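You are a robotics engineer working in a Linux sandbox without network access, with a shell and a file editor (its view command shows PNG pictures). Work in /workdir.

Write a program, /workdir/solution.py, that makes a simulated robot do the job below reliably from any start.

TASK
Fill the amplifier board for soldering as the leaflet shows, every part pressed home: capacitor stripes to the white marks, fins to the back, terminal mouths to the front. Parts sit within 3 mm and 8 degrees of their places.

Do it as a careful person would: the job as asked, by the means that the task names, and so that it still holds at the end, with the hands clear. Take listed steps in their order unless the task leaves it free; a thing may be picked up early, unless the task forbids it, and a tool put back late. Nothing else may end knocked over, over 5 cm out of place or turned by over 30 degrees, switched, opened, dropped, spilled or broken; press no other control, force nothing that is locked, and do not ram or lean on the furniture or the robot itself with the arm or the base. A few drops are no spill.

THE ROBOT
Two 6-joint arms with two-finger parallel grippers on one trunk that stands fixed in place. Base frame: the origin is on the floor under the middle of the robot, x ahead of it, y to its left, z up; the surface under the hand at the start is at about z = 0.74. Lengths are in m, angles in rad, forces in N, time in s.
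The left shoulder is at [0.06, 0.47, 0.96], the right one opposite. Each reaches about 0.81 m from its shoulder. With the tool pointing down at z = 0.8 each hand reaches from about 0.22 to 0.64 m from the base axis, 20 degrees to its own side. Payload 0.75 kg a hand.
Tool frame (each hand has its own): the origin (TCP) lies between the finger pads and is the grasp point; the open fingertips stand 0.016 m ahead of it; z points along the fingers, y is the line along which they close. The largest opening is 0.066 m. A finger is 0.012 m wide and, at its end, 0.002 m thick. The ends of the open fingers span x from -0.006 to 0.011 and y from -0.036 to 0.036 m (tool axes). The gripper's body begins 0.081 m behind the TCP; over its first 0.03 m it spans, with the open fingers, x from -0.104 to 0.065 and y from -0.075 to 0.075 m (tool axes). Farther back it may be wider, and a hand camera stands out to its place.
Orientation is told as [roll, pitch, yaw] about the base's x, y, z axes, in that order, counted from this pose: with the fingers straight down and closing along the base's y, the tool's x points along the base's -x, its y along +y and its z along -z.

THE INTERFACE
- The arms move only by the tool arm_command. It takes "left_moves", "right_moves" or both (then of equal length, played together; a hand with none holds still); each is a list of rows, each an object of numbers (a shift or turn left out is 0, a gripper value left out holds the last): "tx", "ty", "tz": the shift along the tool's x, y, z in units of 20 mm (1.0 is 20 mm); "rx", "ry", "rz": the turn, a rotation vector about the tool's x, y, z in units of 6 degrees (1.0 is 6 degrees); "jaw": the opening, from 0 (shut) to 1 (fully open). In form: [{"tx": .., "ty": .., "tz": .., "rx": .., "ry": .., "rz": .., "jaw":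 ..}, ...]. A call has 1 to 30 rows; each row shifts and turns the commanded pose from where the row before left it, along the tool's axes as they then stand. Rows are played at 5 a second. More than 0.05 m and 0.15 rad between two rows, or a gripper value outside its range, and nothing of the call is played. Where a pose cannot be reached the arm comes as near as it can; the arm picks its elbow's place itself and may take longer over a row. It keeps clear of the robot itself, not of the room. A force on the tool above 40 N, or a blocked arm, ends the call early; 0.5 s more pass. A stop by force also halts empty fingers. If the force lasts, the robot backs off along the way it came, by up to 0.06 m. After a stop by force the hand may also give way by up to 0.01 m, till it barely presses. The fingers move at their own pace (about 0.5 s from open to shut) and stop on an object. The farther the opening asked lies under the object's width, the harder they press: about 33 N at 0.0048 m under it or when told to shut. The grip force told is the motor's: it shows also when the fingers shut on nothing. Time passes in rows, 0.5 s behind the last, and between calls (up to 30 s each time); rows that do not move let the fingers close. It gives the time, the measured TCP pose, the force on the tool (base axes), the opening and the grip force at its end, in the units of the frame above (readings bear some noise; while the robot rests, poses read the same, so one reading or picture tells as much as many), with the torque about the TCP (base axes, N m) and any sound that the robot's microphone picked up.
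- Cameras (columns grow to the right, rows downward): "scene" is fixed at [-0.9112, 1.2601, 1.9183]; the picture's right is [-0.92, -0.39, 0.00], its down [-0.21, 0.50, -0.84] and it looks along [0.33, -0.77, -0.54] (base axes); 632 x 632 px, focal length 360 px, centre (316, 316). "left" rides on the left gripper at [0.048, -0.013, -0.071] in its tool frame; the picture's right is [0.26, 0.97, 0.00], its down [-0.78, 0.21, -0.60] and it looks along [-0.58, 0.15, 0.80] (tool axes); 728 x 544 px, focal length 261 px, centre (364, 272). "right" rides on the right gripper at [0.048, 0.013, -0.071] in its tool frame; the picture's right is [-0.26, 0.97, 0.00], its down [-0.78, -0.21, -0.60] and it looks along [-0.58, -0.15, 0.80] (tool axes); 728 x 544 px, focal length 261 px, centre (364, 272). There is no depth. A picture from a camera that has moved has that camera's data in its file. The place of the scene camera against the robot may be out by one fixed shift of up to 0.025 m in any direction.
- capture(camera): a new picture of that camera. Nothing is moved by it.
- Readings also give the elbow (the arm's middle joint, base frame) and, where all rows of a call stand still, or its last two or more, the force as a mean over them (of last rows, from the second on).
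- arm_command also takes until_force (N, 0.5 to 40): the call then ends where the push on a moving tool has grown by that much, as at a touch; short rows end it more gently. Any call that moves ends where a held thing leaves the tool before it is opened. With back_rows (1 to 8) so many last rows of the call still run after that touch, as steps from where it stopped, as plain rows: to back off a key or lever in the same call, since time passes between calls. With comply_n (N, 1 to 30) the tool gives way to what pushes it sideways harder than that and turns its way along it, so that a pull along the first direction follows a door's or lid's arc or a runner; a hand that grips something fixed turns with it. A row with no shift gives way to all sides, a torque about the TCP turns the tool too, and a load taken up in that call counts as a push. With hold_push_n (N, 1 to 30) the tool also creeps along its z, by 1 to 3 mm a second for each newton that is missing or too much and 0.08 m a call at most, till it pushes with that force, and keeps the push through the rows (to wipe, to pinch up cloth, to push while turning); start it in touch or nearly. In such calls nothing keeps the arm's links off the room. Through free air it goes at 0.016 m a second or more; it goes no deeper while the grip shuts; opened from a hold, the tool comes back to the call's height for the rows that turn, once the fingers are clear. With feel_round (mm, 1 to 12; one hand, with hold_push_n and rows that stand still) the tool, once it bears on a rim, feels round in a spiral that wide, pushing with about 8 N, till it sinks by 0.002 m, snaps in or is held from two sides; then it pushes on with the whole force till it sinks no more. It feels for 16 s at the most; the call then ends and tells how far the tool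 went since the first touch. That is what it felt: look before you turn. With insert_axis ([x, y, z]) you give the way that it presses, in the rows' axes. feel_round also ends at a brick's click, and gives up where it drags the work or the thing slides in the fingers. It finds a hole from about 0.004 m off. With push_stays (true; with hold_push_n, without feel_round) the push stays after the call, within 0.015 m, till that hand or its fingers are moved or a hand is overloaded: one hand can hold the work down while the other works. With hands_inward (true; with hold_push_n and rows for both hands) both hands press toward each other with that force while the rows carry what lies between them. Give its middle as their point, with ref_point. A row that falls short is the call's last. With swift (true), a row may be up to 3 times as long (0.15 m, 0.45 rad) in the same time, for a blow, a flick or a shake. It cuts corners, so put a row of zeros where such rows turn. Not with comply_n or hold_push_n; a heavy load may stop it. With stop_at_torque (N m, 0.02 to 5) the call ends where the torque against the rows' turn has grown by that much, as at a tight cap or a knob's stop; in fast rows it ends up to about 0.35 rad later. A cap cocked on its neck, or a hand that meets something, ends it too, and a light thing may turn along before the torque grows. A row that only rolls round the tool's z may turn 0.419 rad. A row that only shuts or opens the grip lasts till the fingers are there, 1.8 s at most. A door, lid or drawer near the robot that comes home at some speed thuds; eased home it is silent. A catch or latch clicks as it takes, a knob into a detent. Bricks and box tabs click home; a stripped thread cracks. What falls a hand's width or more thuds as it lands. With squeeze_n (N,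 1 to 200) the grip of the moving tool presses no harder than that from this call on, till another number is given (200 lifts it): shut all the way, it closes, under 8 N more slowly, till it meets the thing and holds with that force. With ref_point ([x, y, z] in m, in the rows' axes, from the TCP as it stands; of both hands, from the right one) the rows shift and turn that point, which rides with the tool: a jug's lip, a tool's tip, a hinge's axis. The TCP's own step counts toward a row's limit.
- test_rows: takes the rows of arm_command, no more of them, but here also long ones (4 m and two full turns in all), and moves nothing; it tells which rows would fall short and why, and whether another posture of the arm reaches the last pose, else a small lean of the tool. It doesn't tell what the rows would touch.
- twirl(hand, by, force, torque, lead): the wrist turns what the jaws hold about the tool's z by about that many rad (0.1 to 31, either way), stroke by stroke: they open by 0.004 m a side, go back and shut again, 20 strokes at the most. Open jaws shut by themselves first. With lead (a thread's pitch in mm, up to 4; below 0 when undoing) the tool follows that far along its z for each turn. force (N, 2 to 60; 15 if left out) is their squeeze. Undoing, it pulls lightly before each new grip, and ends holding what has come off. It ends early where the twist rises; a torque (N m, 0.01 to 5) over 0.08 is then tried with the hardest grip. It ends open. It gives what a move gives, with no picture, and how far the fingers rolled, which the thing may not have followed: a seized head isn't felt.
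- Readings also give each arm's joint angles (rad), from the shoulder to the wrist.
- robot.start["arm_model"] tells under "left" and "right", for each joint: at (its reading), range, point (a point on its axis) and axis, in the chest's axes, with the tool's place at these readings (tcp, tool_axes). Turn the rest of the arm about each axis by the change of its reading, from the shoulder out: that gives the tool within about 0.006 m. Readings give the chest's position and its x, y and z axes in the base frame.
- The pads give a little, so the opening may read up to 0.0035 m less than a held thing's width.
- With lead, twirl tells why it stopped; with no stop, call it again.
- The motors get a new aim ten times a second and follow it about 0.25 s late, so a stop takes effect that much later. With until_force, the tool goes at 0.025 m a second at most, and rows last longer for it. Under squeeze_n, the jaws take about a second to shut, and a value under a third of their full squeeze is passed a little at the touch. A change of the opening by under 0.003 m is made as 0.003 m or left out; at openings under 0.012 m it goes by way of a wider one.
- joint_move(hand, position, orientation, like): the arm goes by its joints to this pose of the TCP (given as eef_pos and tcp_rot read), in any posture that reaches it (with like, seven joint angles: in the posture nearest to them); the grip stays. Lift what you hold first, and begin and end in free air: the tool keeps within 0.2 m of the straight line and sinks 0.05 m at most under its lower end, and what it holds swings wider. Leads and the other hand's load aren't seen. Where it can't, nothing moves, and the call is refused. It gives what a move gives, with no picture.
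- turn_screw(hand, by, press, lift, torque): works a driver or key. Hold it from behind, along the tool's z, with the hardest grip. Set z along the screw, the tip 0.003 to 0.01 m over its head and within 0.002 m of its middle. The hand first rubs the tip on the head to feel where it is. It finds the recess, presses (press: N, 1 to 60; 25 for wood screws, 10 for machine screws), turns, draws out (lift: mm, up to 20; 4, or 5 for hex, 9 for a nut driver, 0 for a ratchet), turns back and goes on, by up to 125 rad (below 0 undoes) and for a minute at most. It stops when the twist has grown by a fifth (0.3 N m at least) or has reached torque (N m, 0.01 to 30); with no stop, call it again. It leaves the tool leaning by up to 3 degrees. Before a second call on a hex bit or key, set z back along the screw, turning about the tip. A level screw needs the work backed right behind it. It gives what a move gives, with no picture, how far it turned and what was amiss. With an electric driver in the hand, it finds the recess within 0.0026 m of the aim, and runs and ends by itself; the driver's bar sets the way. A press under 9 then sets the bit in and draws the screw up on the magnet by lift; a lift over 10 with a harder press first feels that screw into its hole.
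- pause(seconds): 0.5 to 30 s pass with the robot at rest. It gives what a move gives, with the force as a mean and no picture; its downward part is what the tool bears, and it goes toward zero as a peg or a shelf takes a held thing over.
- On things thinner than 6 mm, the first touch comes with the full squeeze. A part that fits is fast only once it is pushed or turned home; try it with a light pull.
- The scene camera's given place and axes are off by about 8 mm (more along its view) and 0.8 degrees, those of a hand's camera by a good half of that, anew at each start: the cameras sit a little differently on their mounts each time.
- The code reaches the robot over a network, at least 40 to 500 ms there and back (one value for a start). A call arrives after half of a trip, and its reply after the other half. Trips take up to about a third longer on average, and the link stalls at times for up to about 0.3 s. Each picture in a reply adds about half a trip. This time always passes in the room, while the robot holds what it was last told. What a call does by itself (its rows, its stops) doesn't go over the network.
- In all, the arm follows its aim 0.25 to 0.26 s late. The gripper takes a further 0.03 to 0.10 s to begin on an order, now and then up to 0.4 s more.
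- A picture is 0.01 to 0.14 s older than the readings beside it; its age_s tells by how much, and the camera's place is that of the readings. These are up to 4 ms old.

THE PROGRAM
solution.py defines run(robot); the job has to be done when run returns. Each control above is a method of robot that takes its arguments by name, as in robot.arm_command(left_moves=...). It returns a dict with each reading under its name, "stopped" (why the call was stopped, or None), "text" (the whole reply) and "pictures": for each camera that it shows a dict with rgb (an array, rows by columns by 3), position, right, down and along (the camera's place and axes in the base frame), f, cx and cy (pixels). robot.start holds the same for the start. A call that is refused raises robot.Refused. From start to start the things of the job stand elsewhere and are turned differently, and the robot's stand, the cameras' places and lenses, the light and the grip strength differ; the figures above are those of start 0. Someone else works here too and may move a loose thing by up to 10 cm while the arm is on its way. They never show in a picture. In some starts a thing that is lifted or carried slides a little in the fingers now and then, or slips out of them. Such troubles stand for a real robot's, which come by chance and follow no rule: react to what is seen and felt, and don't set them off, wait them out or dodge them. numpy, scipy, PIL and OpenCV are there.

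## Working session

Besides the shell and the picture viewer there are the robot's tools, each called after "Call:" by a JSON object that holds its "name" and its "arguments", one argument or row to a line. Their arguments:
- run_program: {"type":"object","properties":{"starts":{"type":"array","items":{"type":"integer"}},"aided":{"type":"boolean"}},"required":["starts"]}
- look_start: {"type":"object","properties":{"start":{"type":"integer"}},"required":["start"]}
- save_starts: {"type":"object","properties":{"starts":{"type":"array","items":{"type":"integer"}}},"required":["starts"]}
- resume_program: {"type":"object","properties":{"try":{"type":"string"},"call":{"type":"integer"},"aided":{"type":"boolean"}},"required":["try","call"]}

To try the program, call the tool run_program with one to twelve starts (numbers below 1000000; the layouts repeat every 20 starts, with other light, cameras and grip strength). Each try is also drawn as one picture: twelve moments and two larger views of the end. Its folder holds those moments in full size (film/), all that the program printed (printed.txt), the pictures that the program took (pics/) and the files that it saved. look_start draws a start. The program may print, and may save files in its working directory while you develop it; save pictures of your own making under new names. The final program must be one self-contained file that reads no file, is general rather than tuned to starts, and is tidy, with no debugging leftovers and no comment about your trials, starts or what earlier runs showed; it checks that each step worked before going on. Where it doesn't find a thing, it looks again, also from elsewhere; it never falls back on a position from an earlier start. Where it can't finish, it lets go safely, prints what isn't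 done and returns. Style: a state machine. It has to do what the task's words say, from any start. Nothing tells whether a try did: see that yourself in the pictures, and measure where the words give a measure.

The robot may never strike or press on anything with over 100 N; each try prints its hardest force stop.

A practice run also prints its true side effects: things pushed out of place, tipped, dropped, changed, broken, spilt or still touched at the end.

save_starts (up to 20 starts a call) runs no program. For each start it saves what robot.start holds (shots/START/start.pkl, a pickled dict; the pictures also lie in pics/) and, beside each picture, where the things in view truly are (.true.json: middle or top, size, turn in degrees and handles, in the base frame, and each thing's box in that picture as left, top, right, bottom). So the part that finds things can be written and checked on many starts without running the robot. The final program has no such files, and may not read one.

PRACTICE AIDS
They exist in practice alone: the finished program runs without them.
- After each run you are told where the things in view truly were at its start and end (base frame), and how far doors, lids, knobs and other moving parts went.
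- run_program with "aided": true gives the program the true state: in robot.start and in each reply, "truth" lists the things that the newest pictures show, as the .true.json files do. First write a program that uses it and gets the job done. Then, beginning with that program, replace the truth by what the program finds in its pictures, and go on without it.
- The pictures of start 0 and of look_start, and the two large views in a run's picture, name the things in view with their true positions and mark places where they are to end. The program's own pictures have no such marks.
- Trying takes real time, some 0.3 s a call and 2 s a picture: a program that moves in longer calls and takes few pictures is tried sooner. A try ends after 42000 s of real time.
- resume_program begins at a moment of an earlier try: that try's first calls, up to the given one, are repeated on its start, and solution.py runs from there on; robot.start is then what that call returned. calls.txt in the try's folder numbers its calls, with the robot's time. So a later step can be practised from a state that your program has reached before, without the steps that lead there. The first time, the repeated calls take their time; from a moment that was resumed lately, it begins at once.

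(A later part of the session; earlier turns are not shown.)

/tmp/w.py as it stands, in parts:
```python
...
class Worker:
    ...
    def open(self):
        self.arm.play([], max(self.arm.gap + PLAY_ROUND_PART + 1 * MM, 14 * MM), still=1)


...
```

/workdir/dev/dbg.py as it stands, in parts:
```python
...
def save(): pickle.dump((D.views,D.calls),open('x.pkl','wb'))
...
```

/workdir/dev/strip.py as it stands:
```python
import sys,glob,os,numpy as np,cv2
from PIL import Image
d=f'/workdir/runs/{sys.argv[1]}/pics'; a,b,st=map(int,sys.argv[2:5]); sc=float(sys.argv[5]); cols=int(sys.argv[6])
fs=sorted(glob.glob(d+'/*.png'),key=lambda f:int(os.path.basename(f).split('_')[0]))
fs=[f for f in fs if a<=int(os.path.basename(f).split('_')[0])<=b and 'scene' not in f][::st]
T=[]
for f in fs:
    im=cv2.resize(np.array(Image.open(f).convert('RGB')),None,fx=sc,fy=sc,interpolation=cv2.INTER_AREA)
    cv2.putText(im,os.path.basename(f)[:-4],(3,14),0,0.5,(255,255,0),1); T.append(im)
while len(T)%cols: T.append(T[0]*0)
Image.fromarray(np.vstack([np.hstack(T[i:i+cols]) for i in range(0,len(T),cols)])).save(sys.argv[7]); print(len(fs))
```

View /tmp/m1.png

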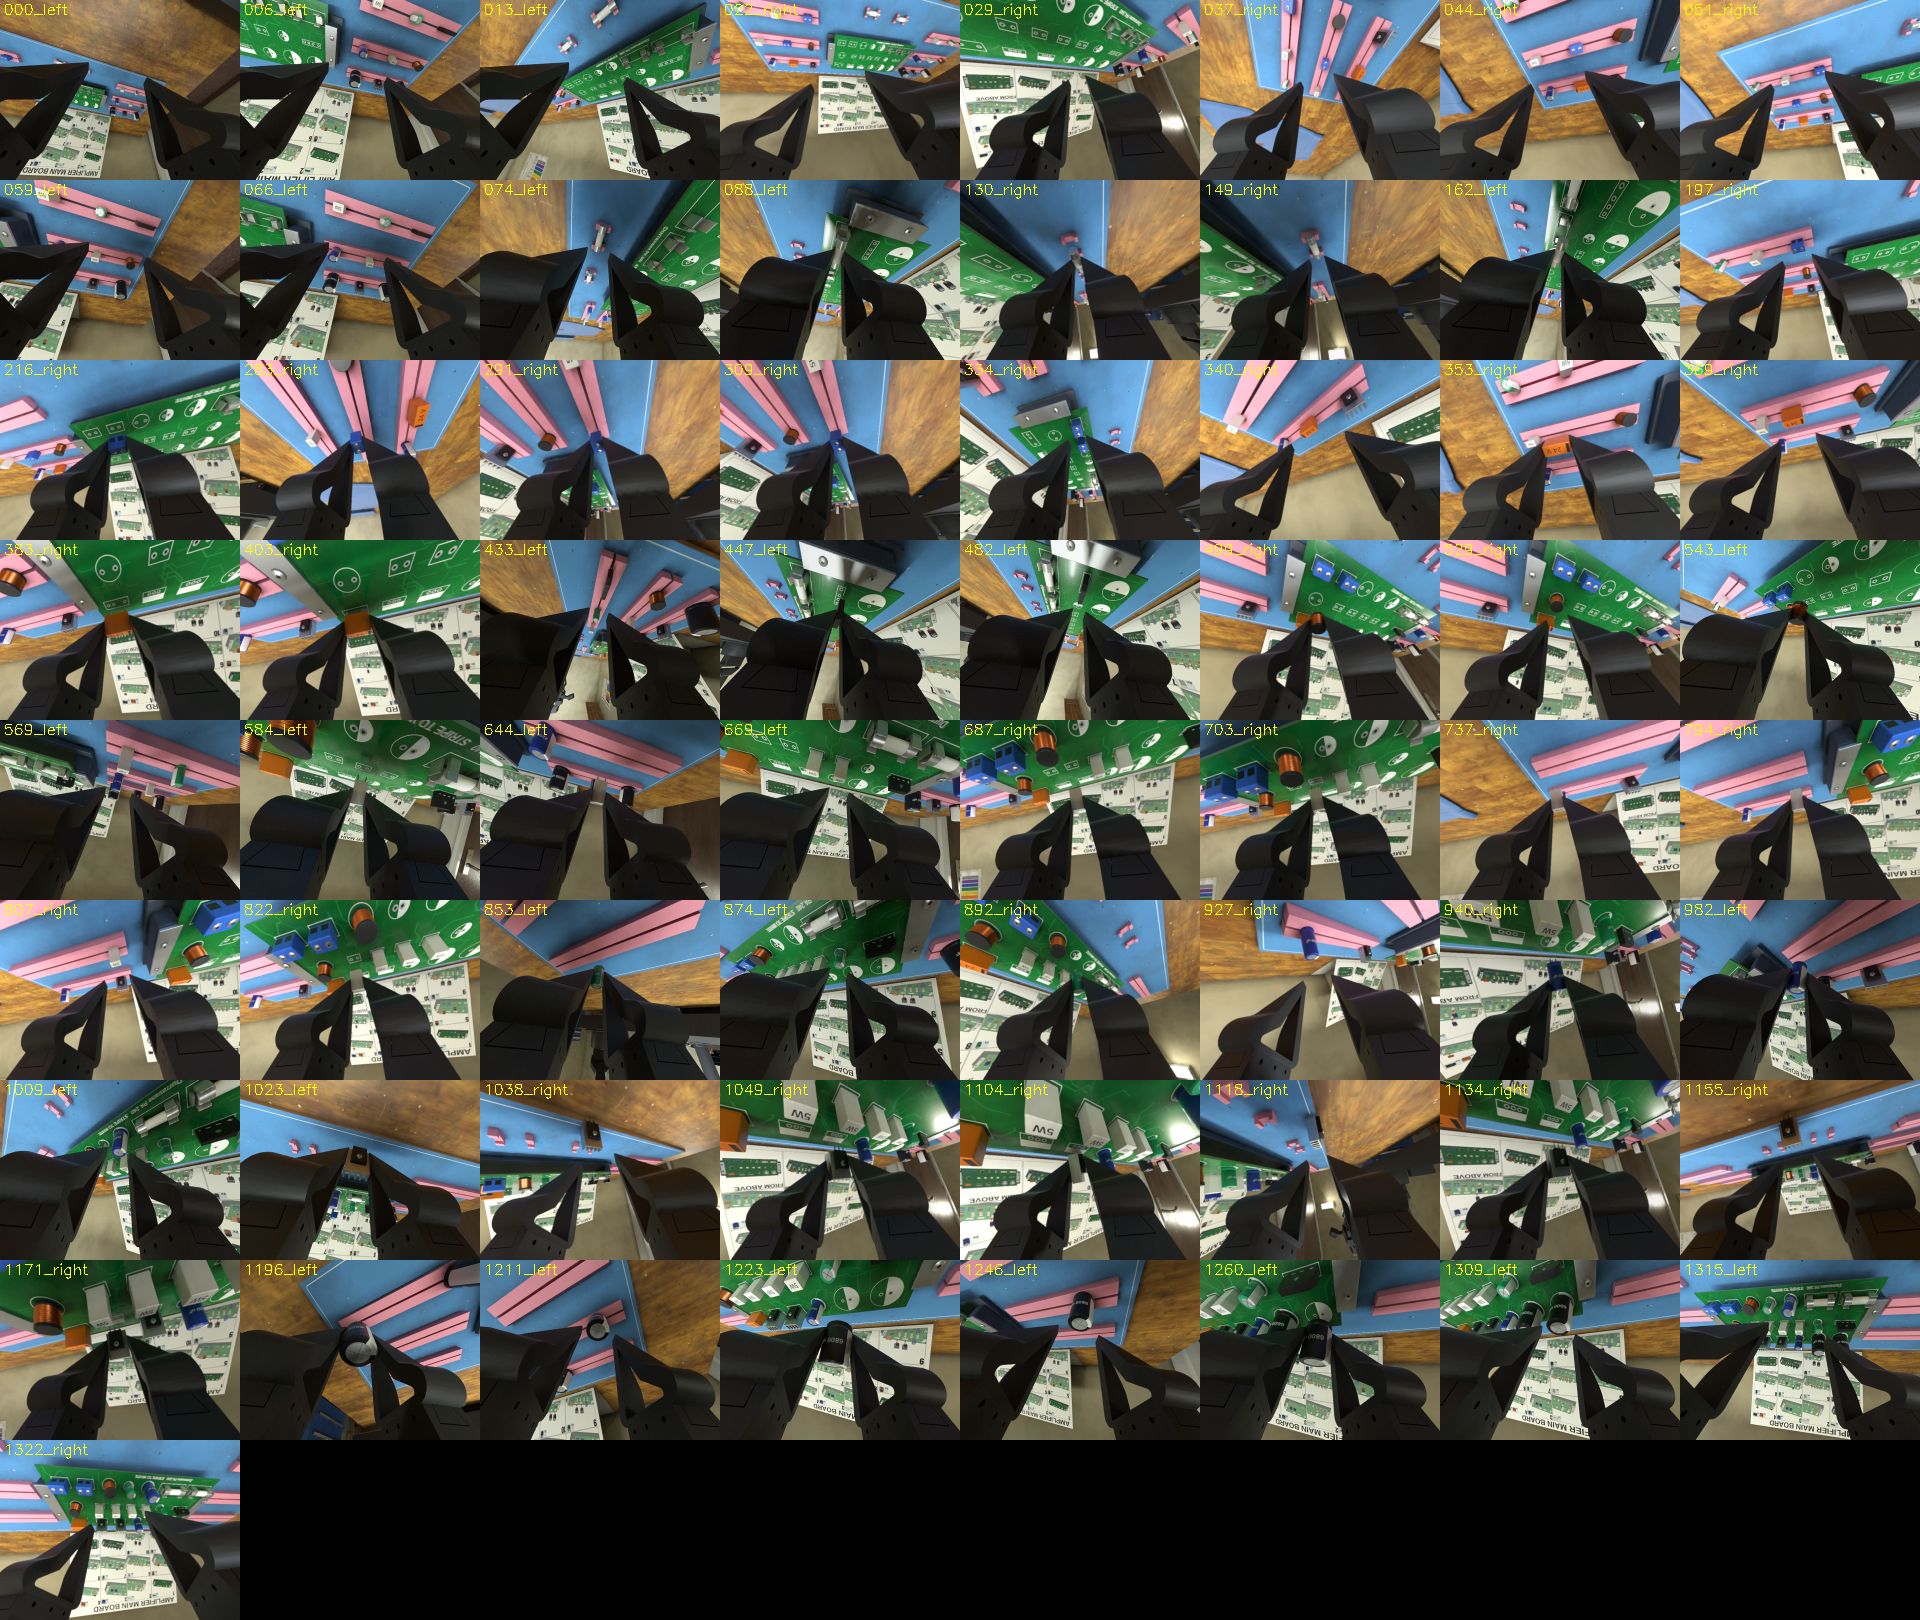

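```bash
cd /workdir/dev; ./py strip.py 041_start603 216 335 1 0.62 4 /tmp/m1.png; ./py strip.py 041_start603 703 825 1 0.5 5 /tmp/m2.png; ./py strip.py 041_start603 1045 1140 1 0.5 5 /tmp/m3.png
```

```text
13
13
13
```

View /tmp/m1.png

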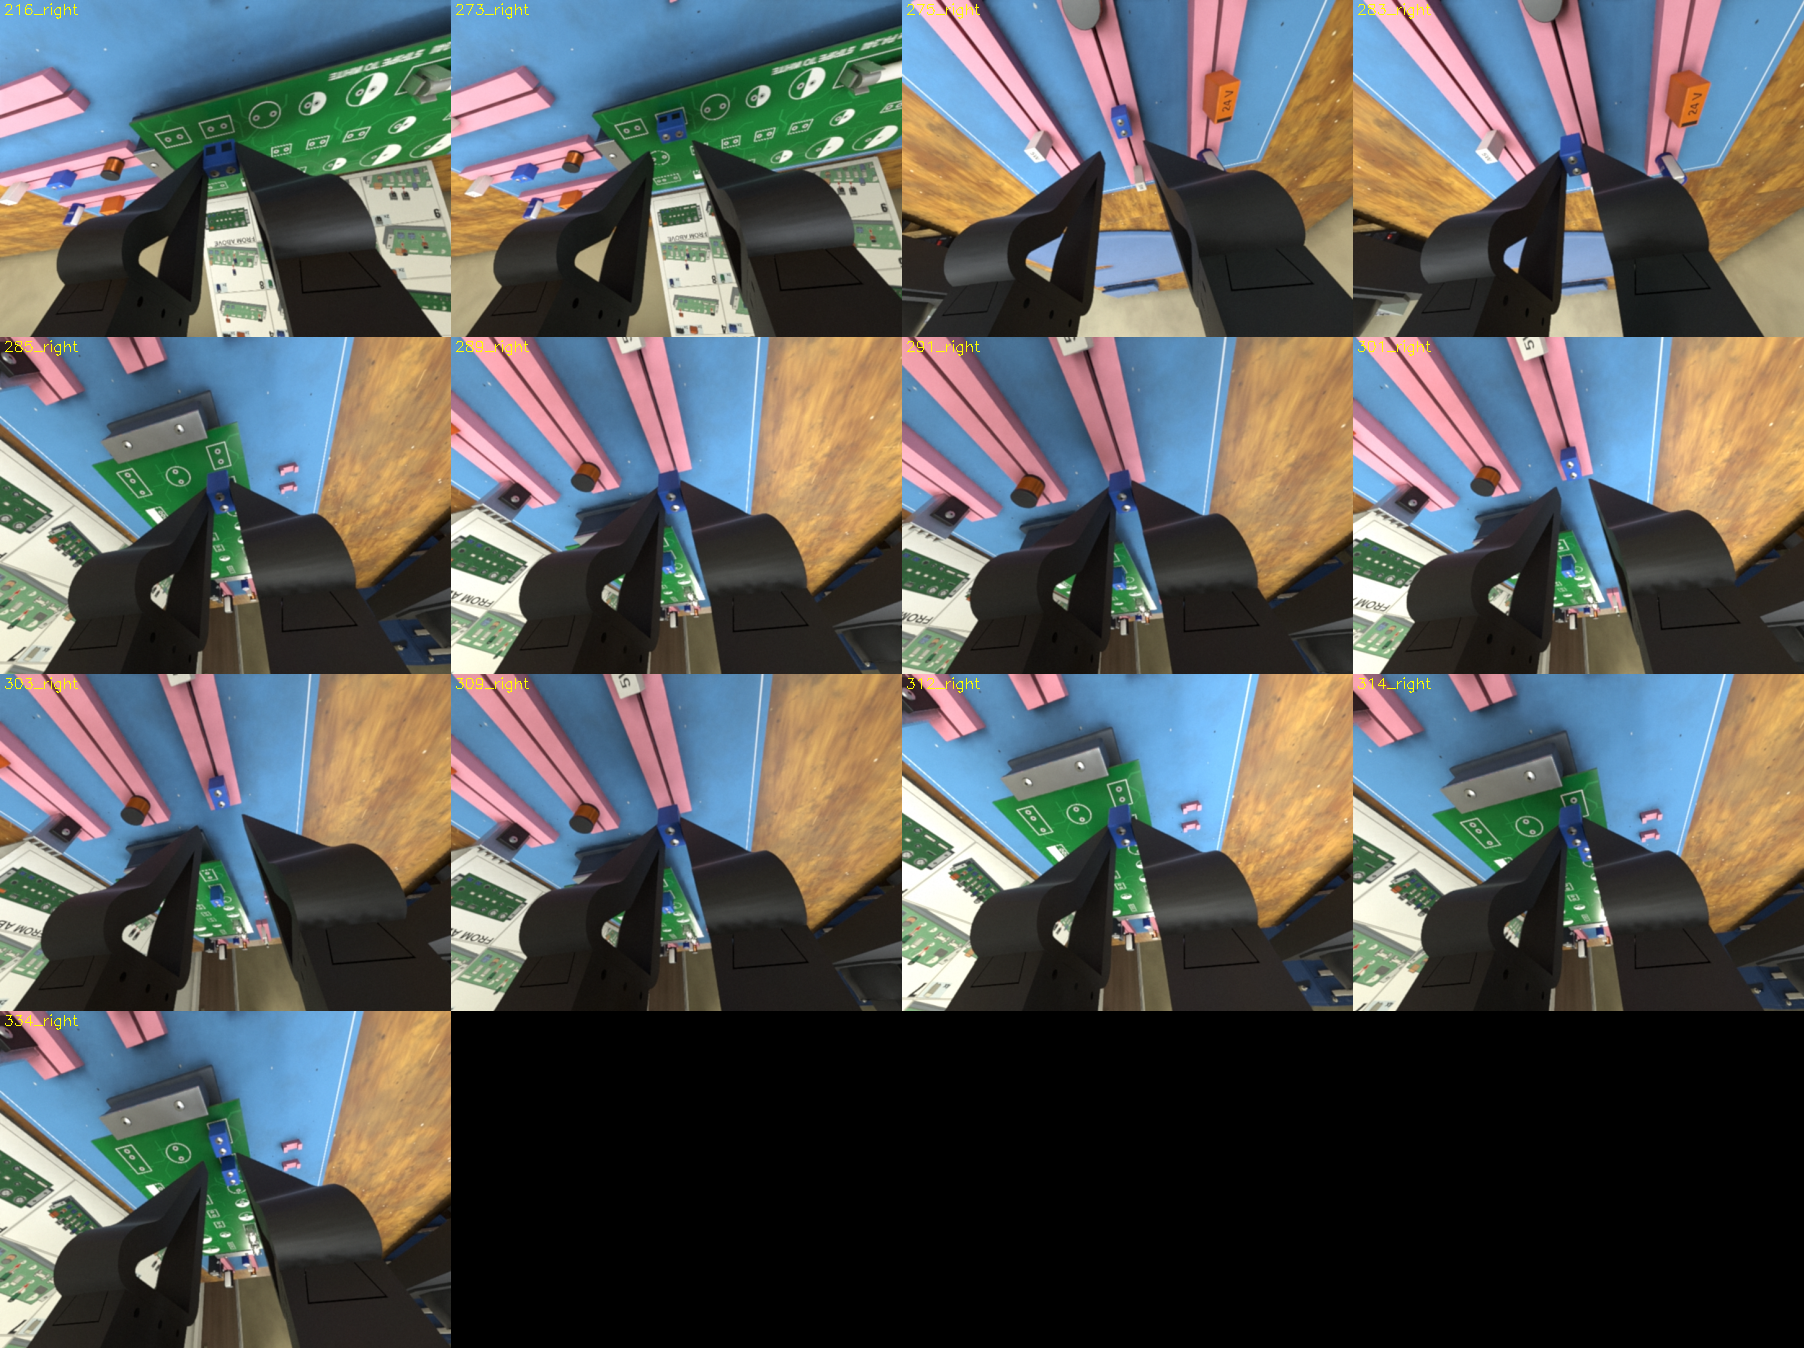

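View /tmp/m2.png

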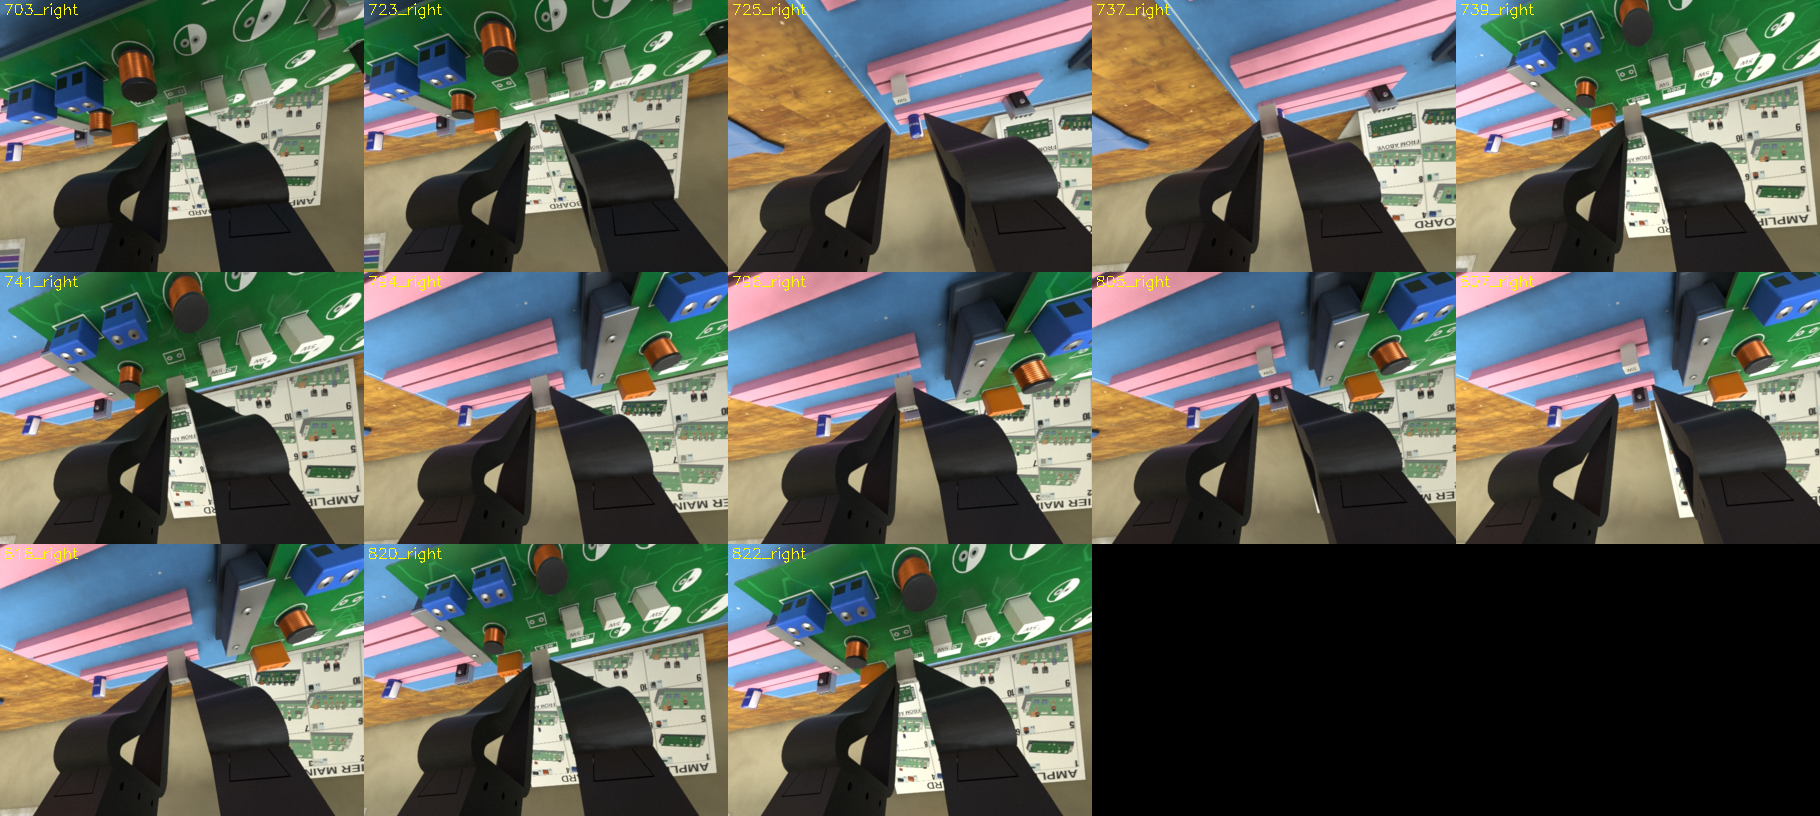

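View /tmp/m3.png

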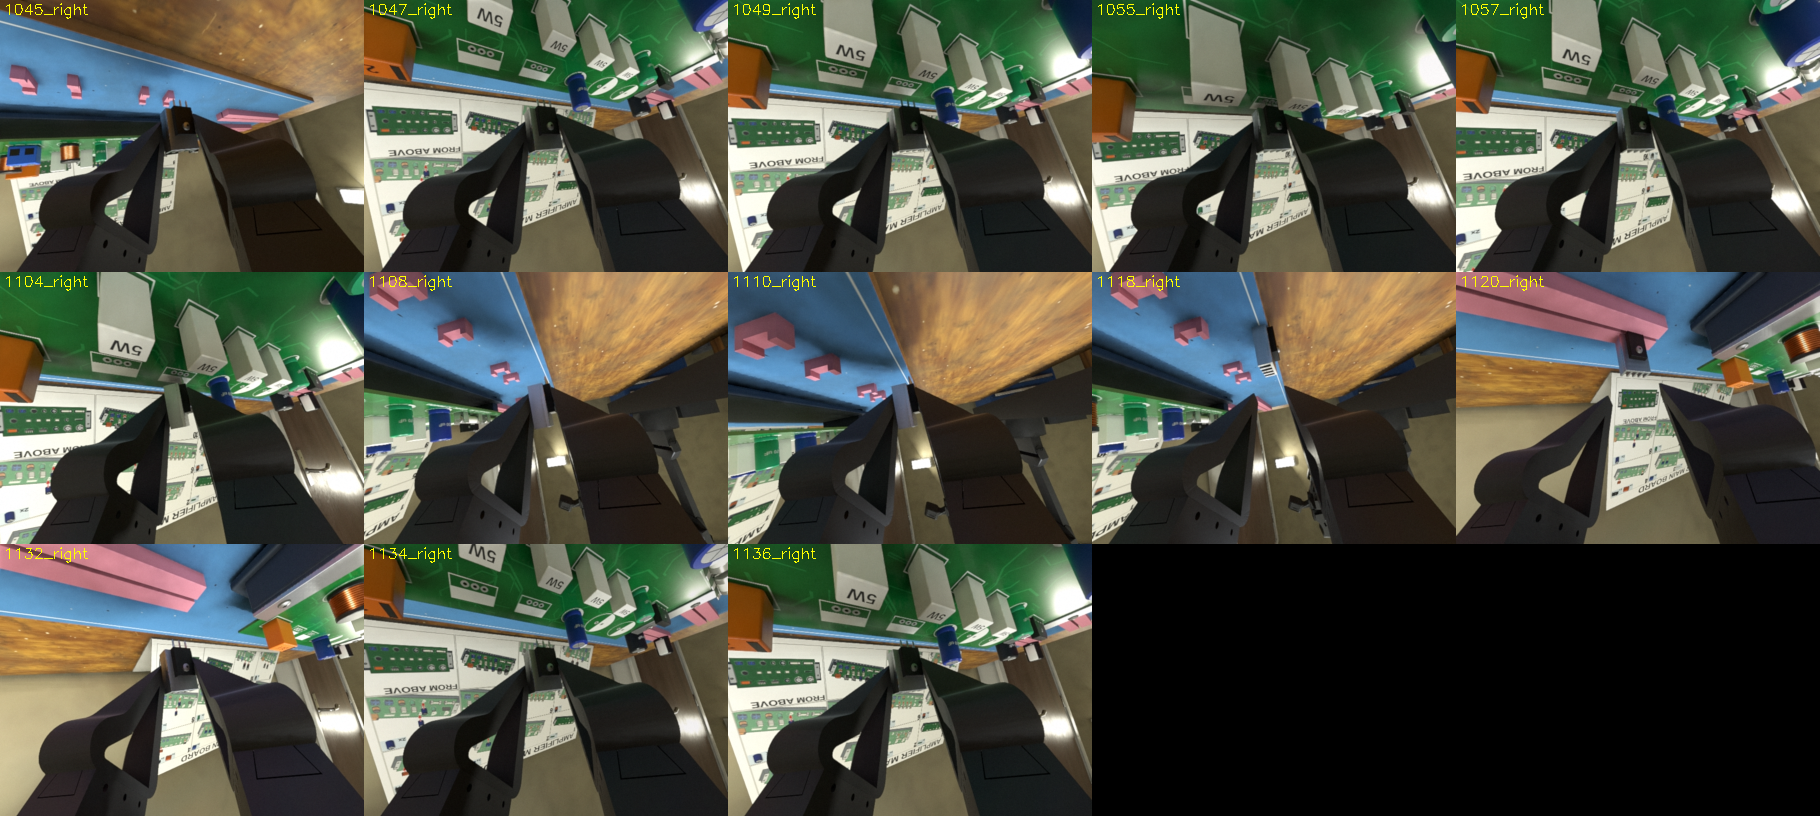

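```bash
cd /workdir/dev; cat > /tmp/last.py <<'E'
import sys,glob,os,numpy as np,cv2
from PIL import Image
run=sys.argv[1]; rows=[]
for s in sys.argv[2].split(','):
    fs=sorted(glob.glob(f'/workdir/runs/{run}_start{s}/pics/*.png'),key=lambda f:int(os.path.basename(f).split('_')[0]))
    fs=[f for f in fs if 'scene' not in f][-6:]
    T=[]
    for f in fs:
        im=np.array(Image.open(f).convert('RGB'))[:330,44:684].copy()
        cv2.putText(im,s+' '+os.path.basename(f)[:-4],(3,14),0,0.5,(255,255,0),1); T.append(im)
    rows+= [np.hstack(T[:3]),np.hstack(T[3:])]
Image.fromarray(np.vstack(rows)).save(sys.argv[3])
E
./py /tmp/last.py 041 600,608 /tmp/m1.png
```

```text
(no output)
```

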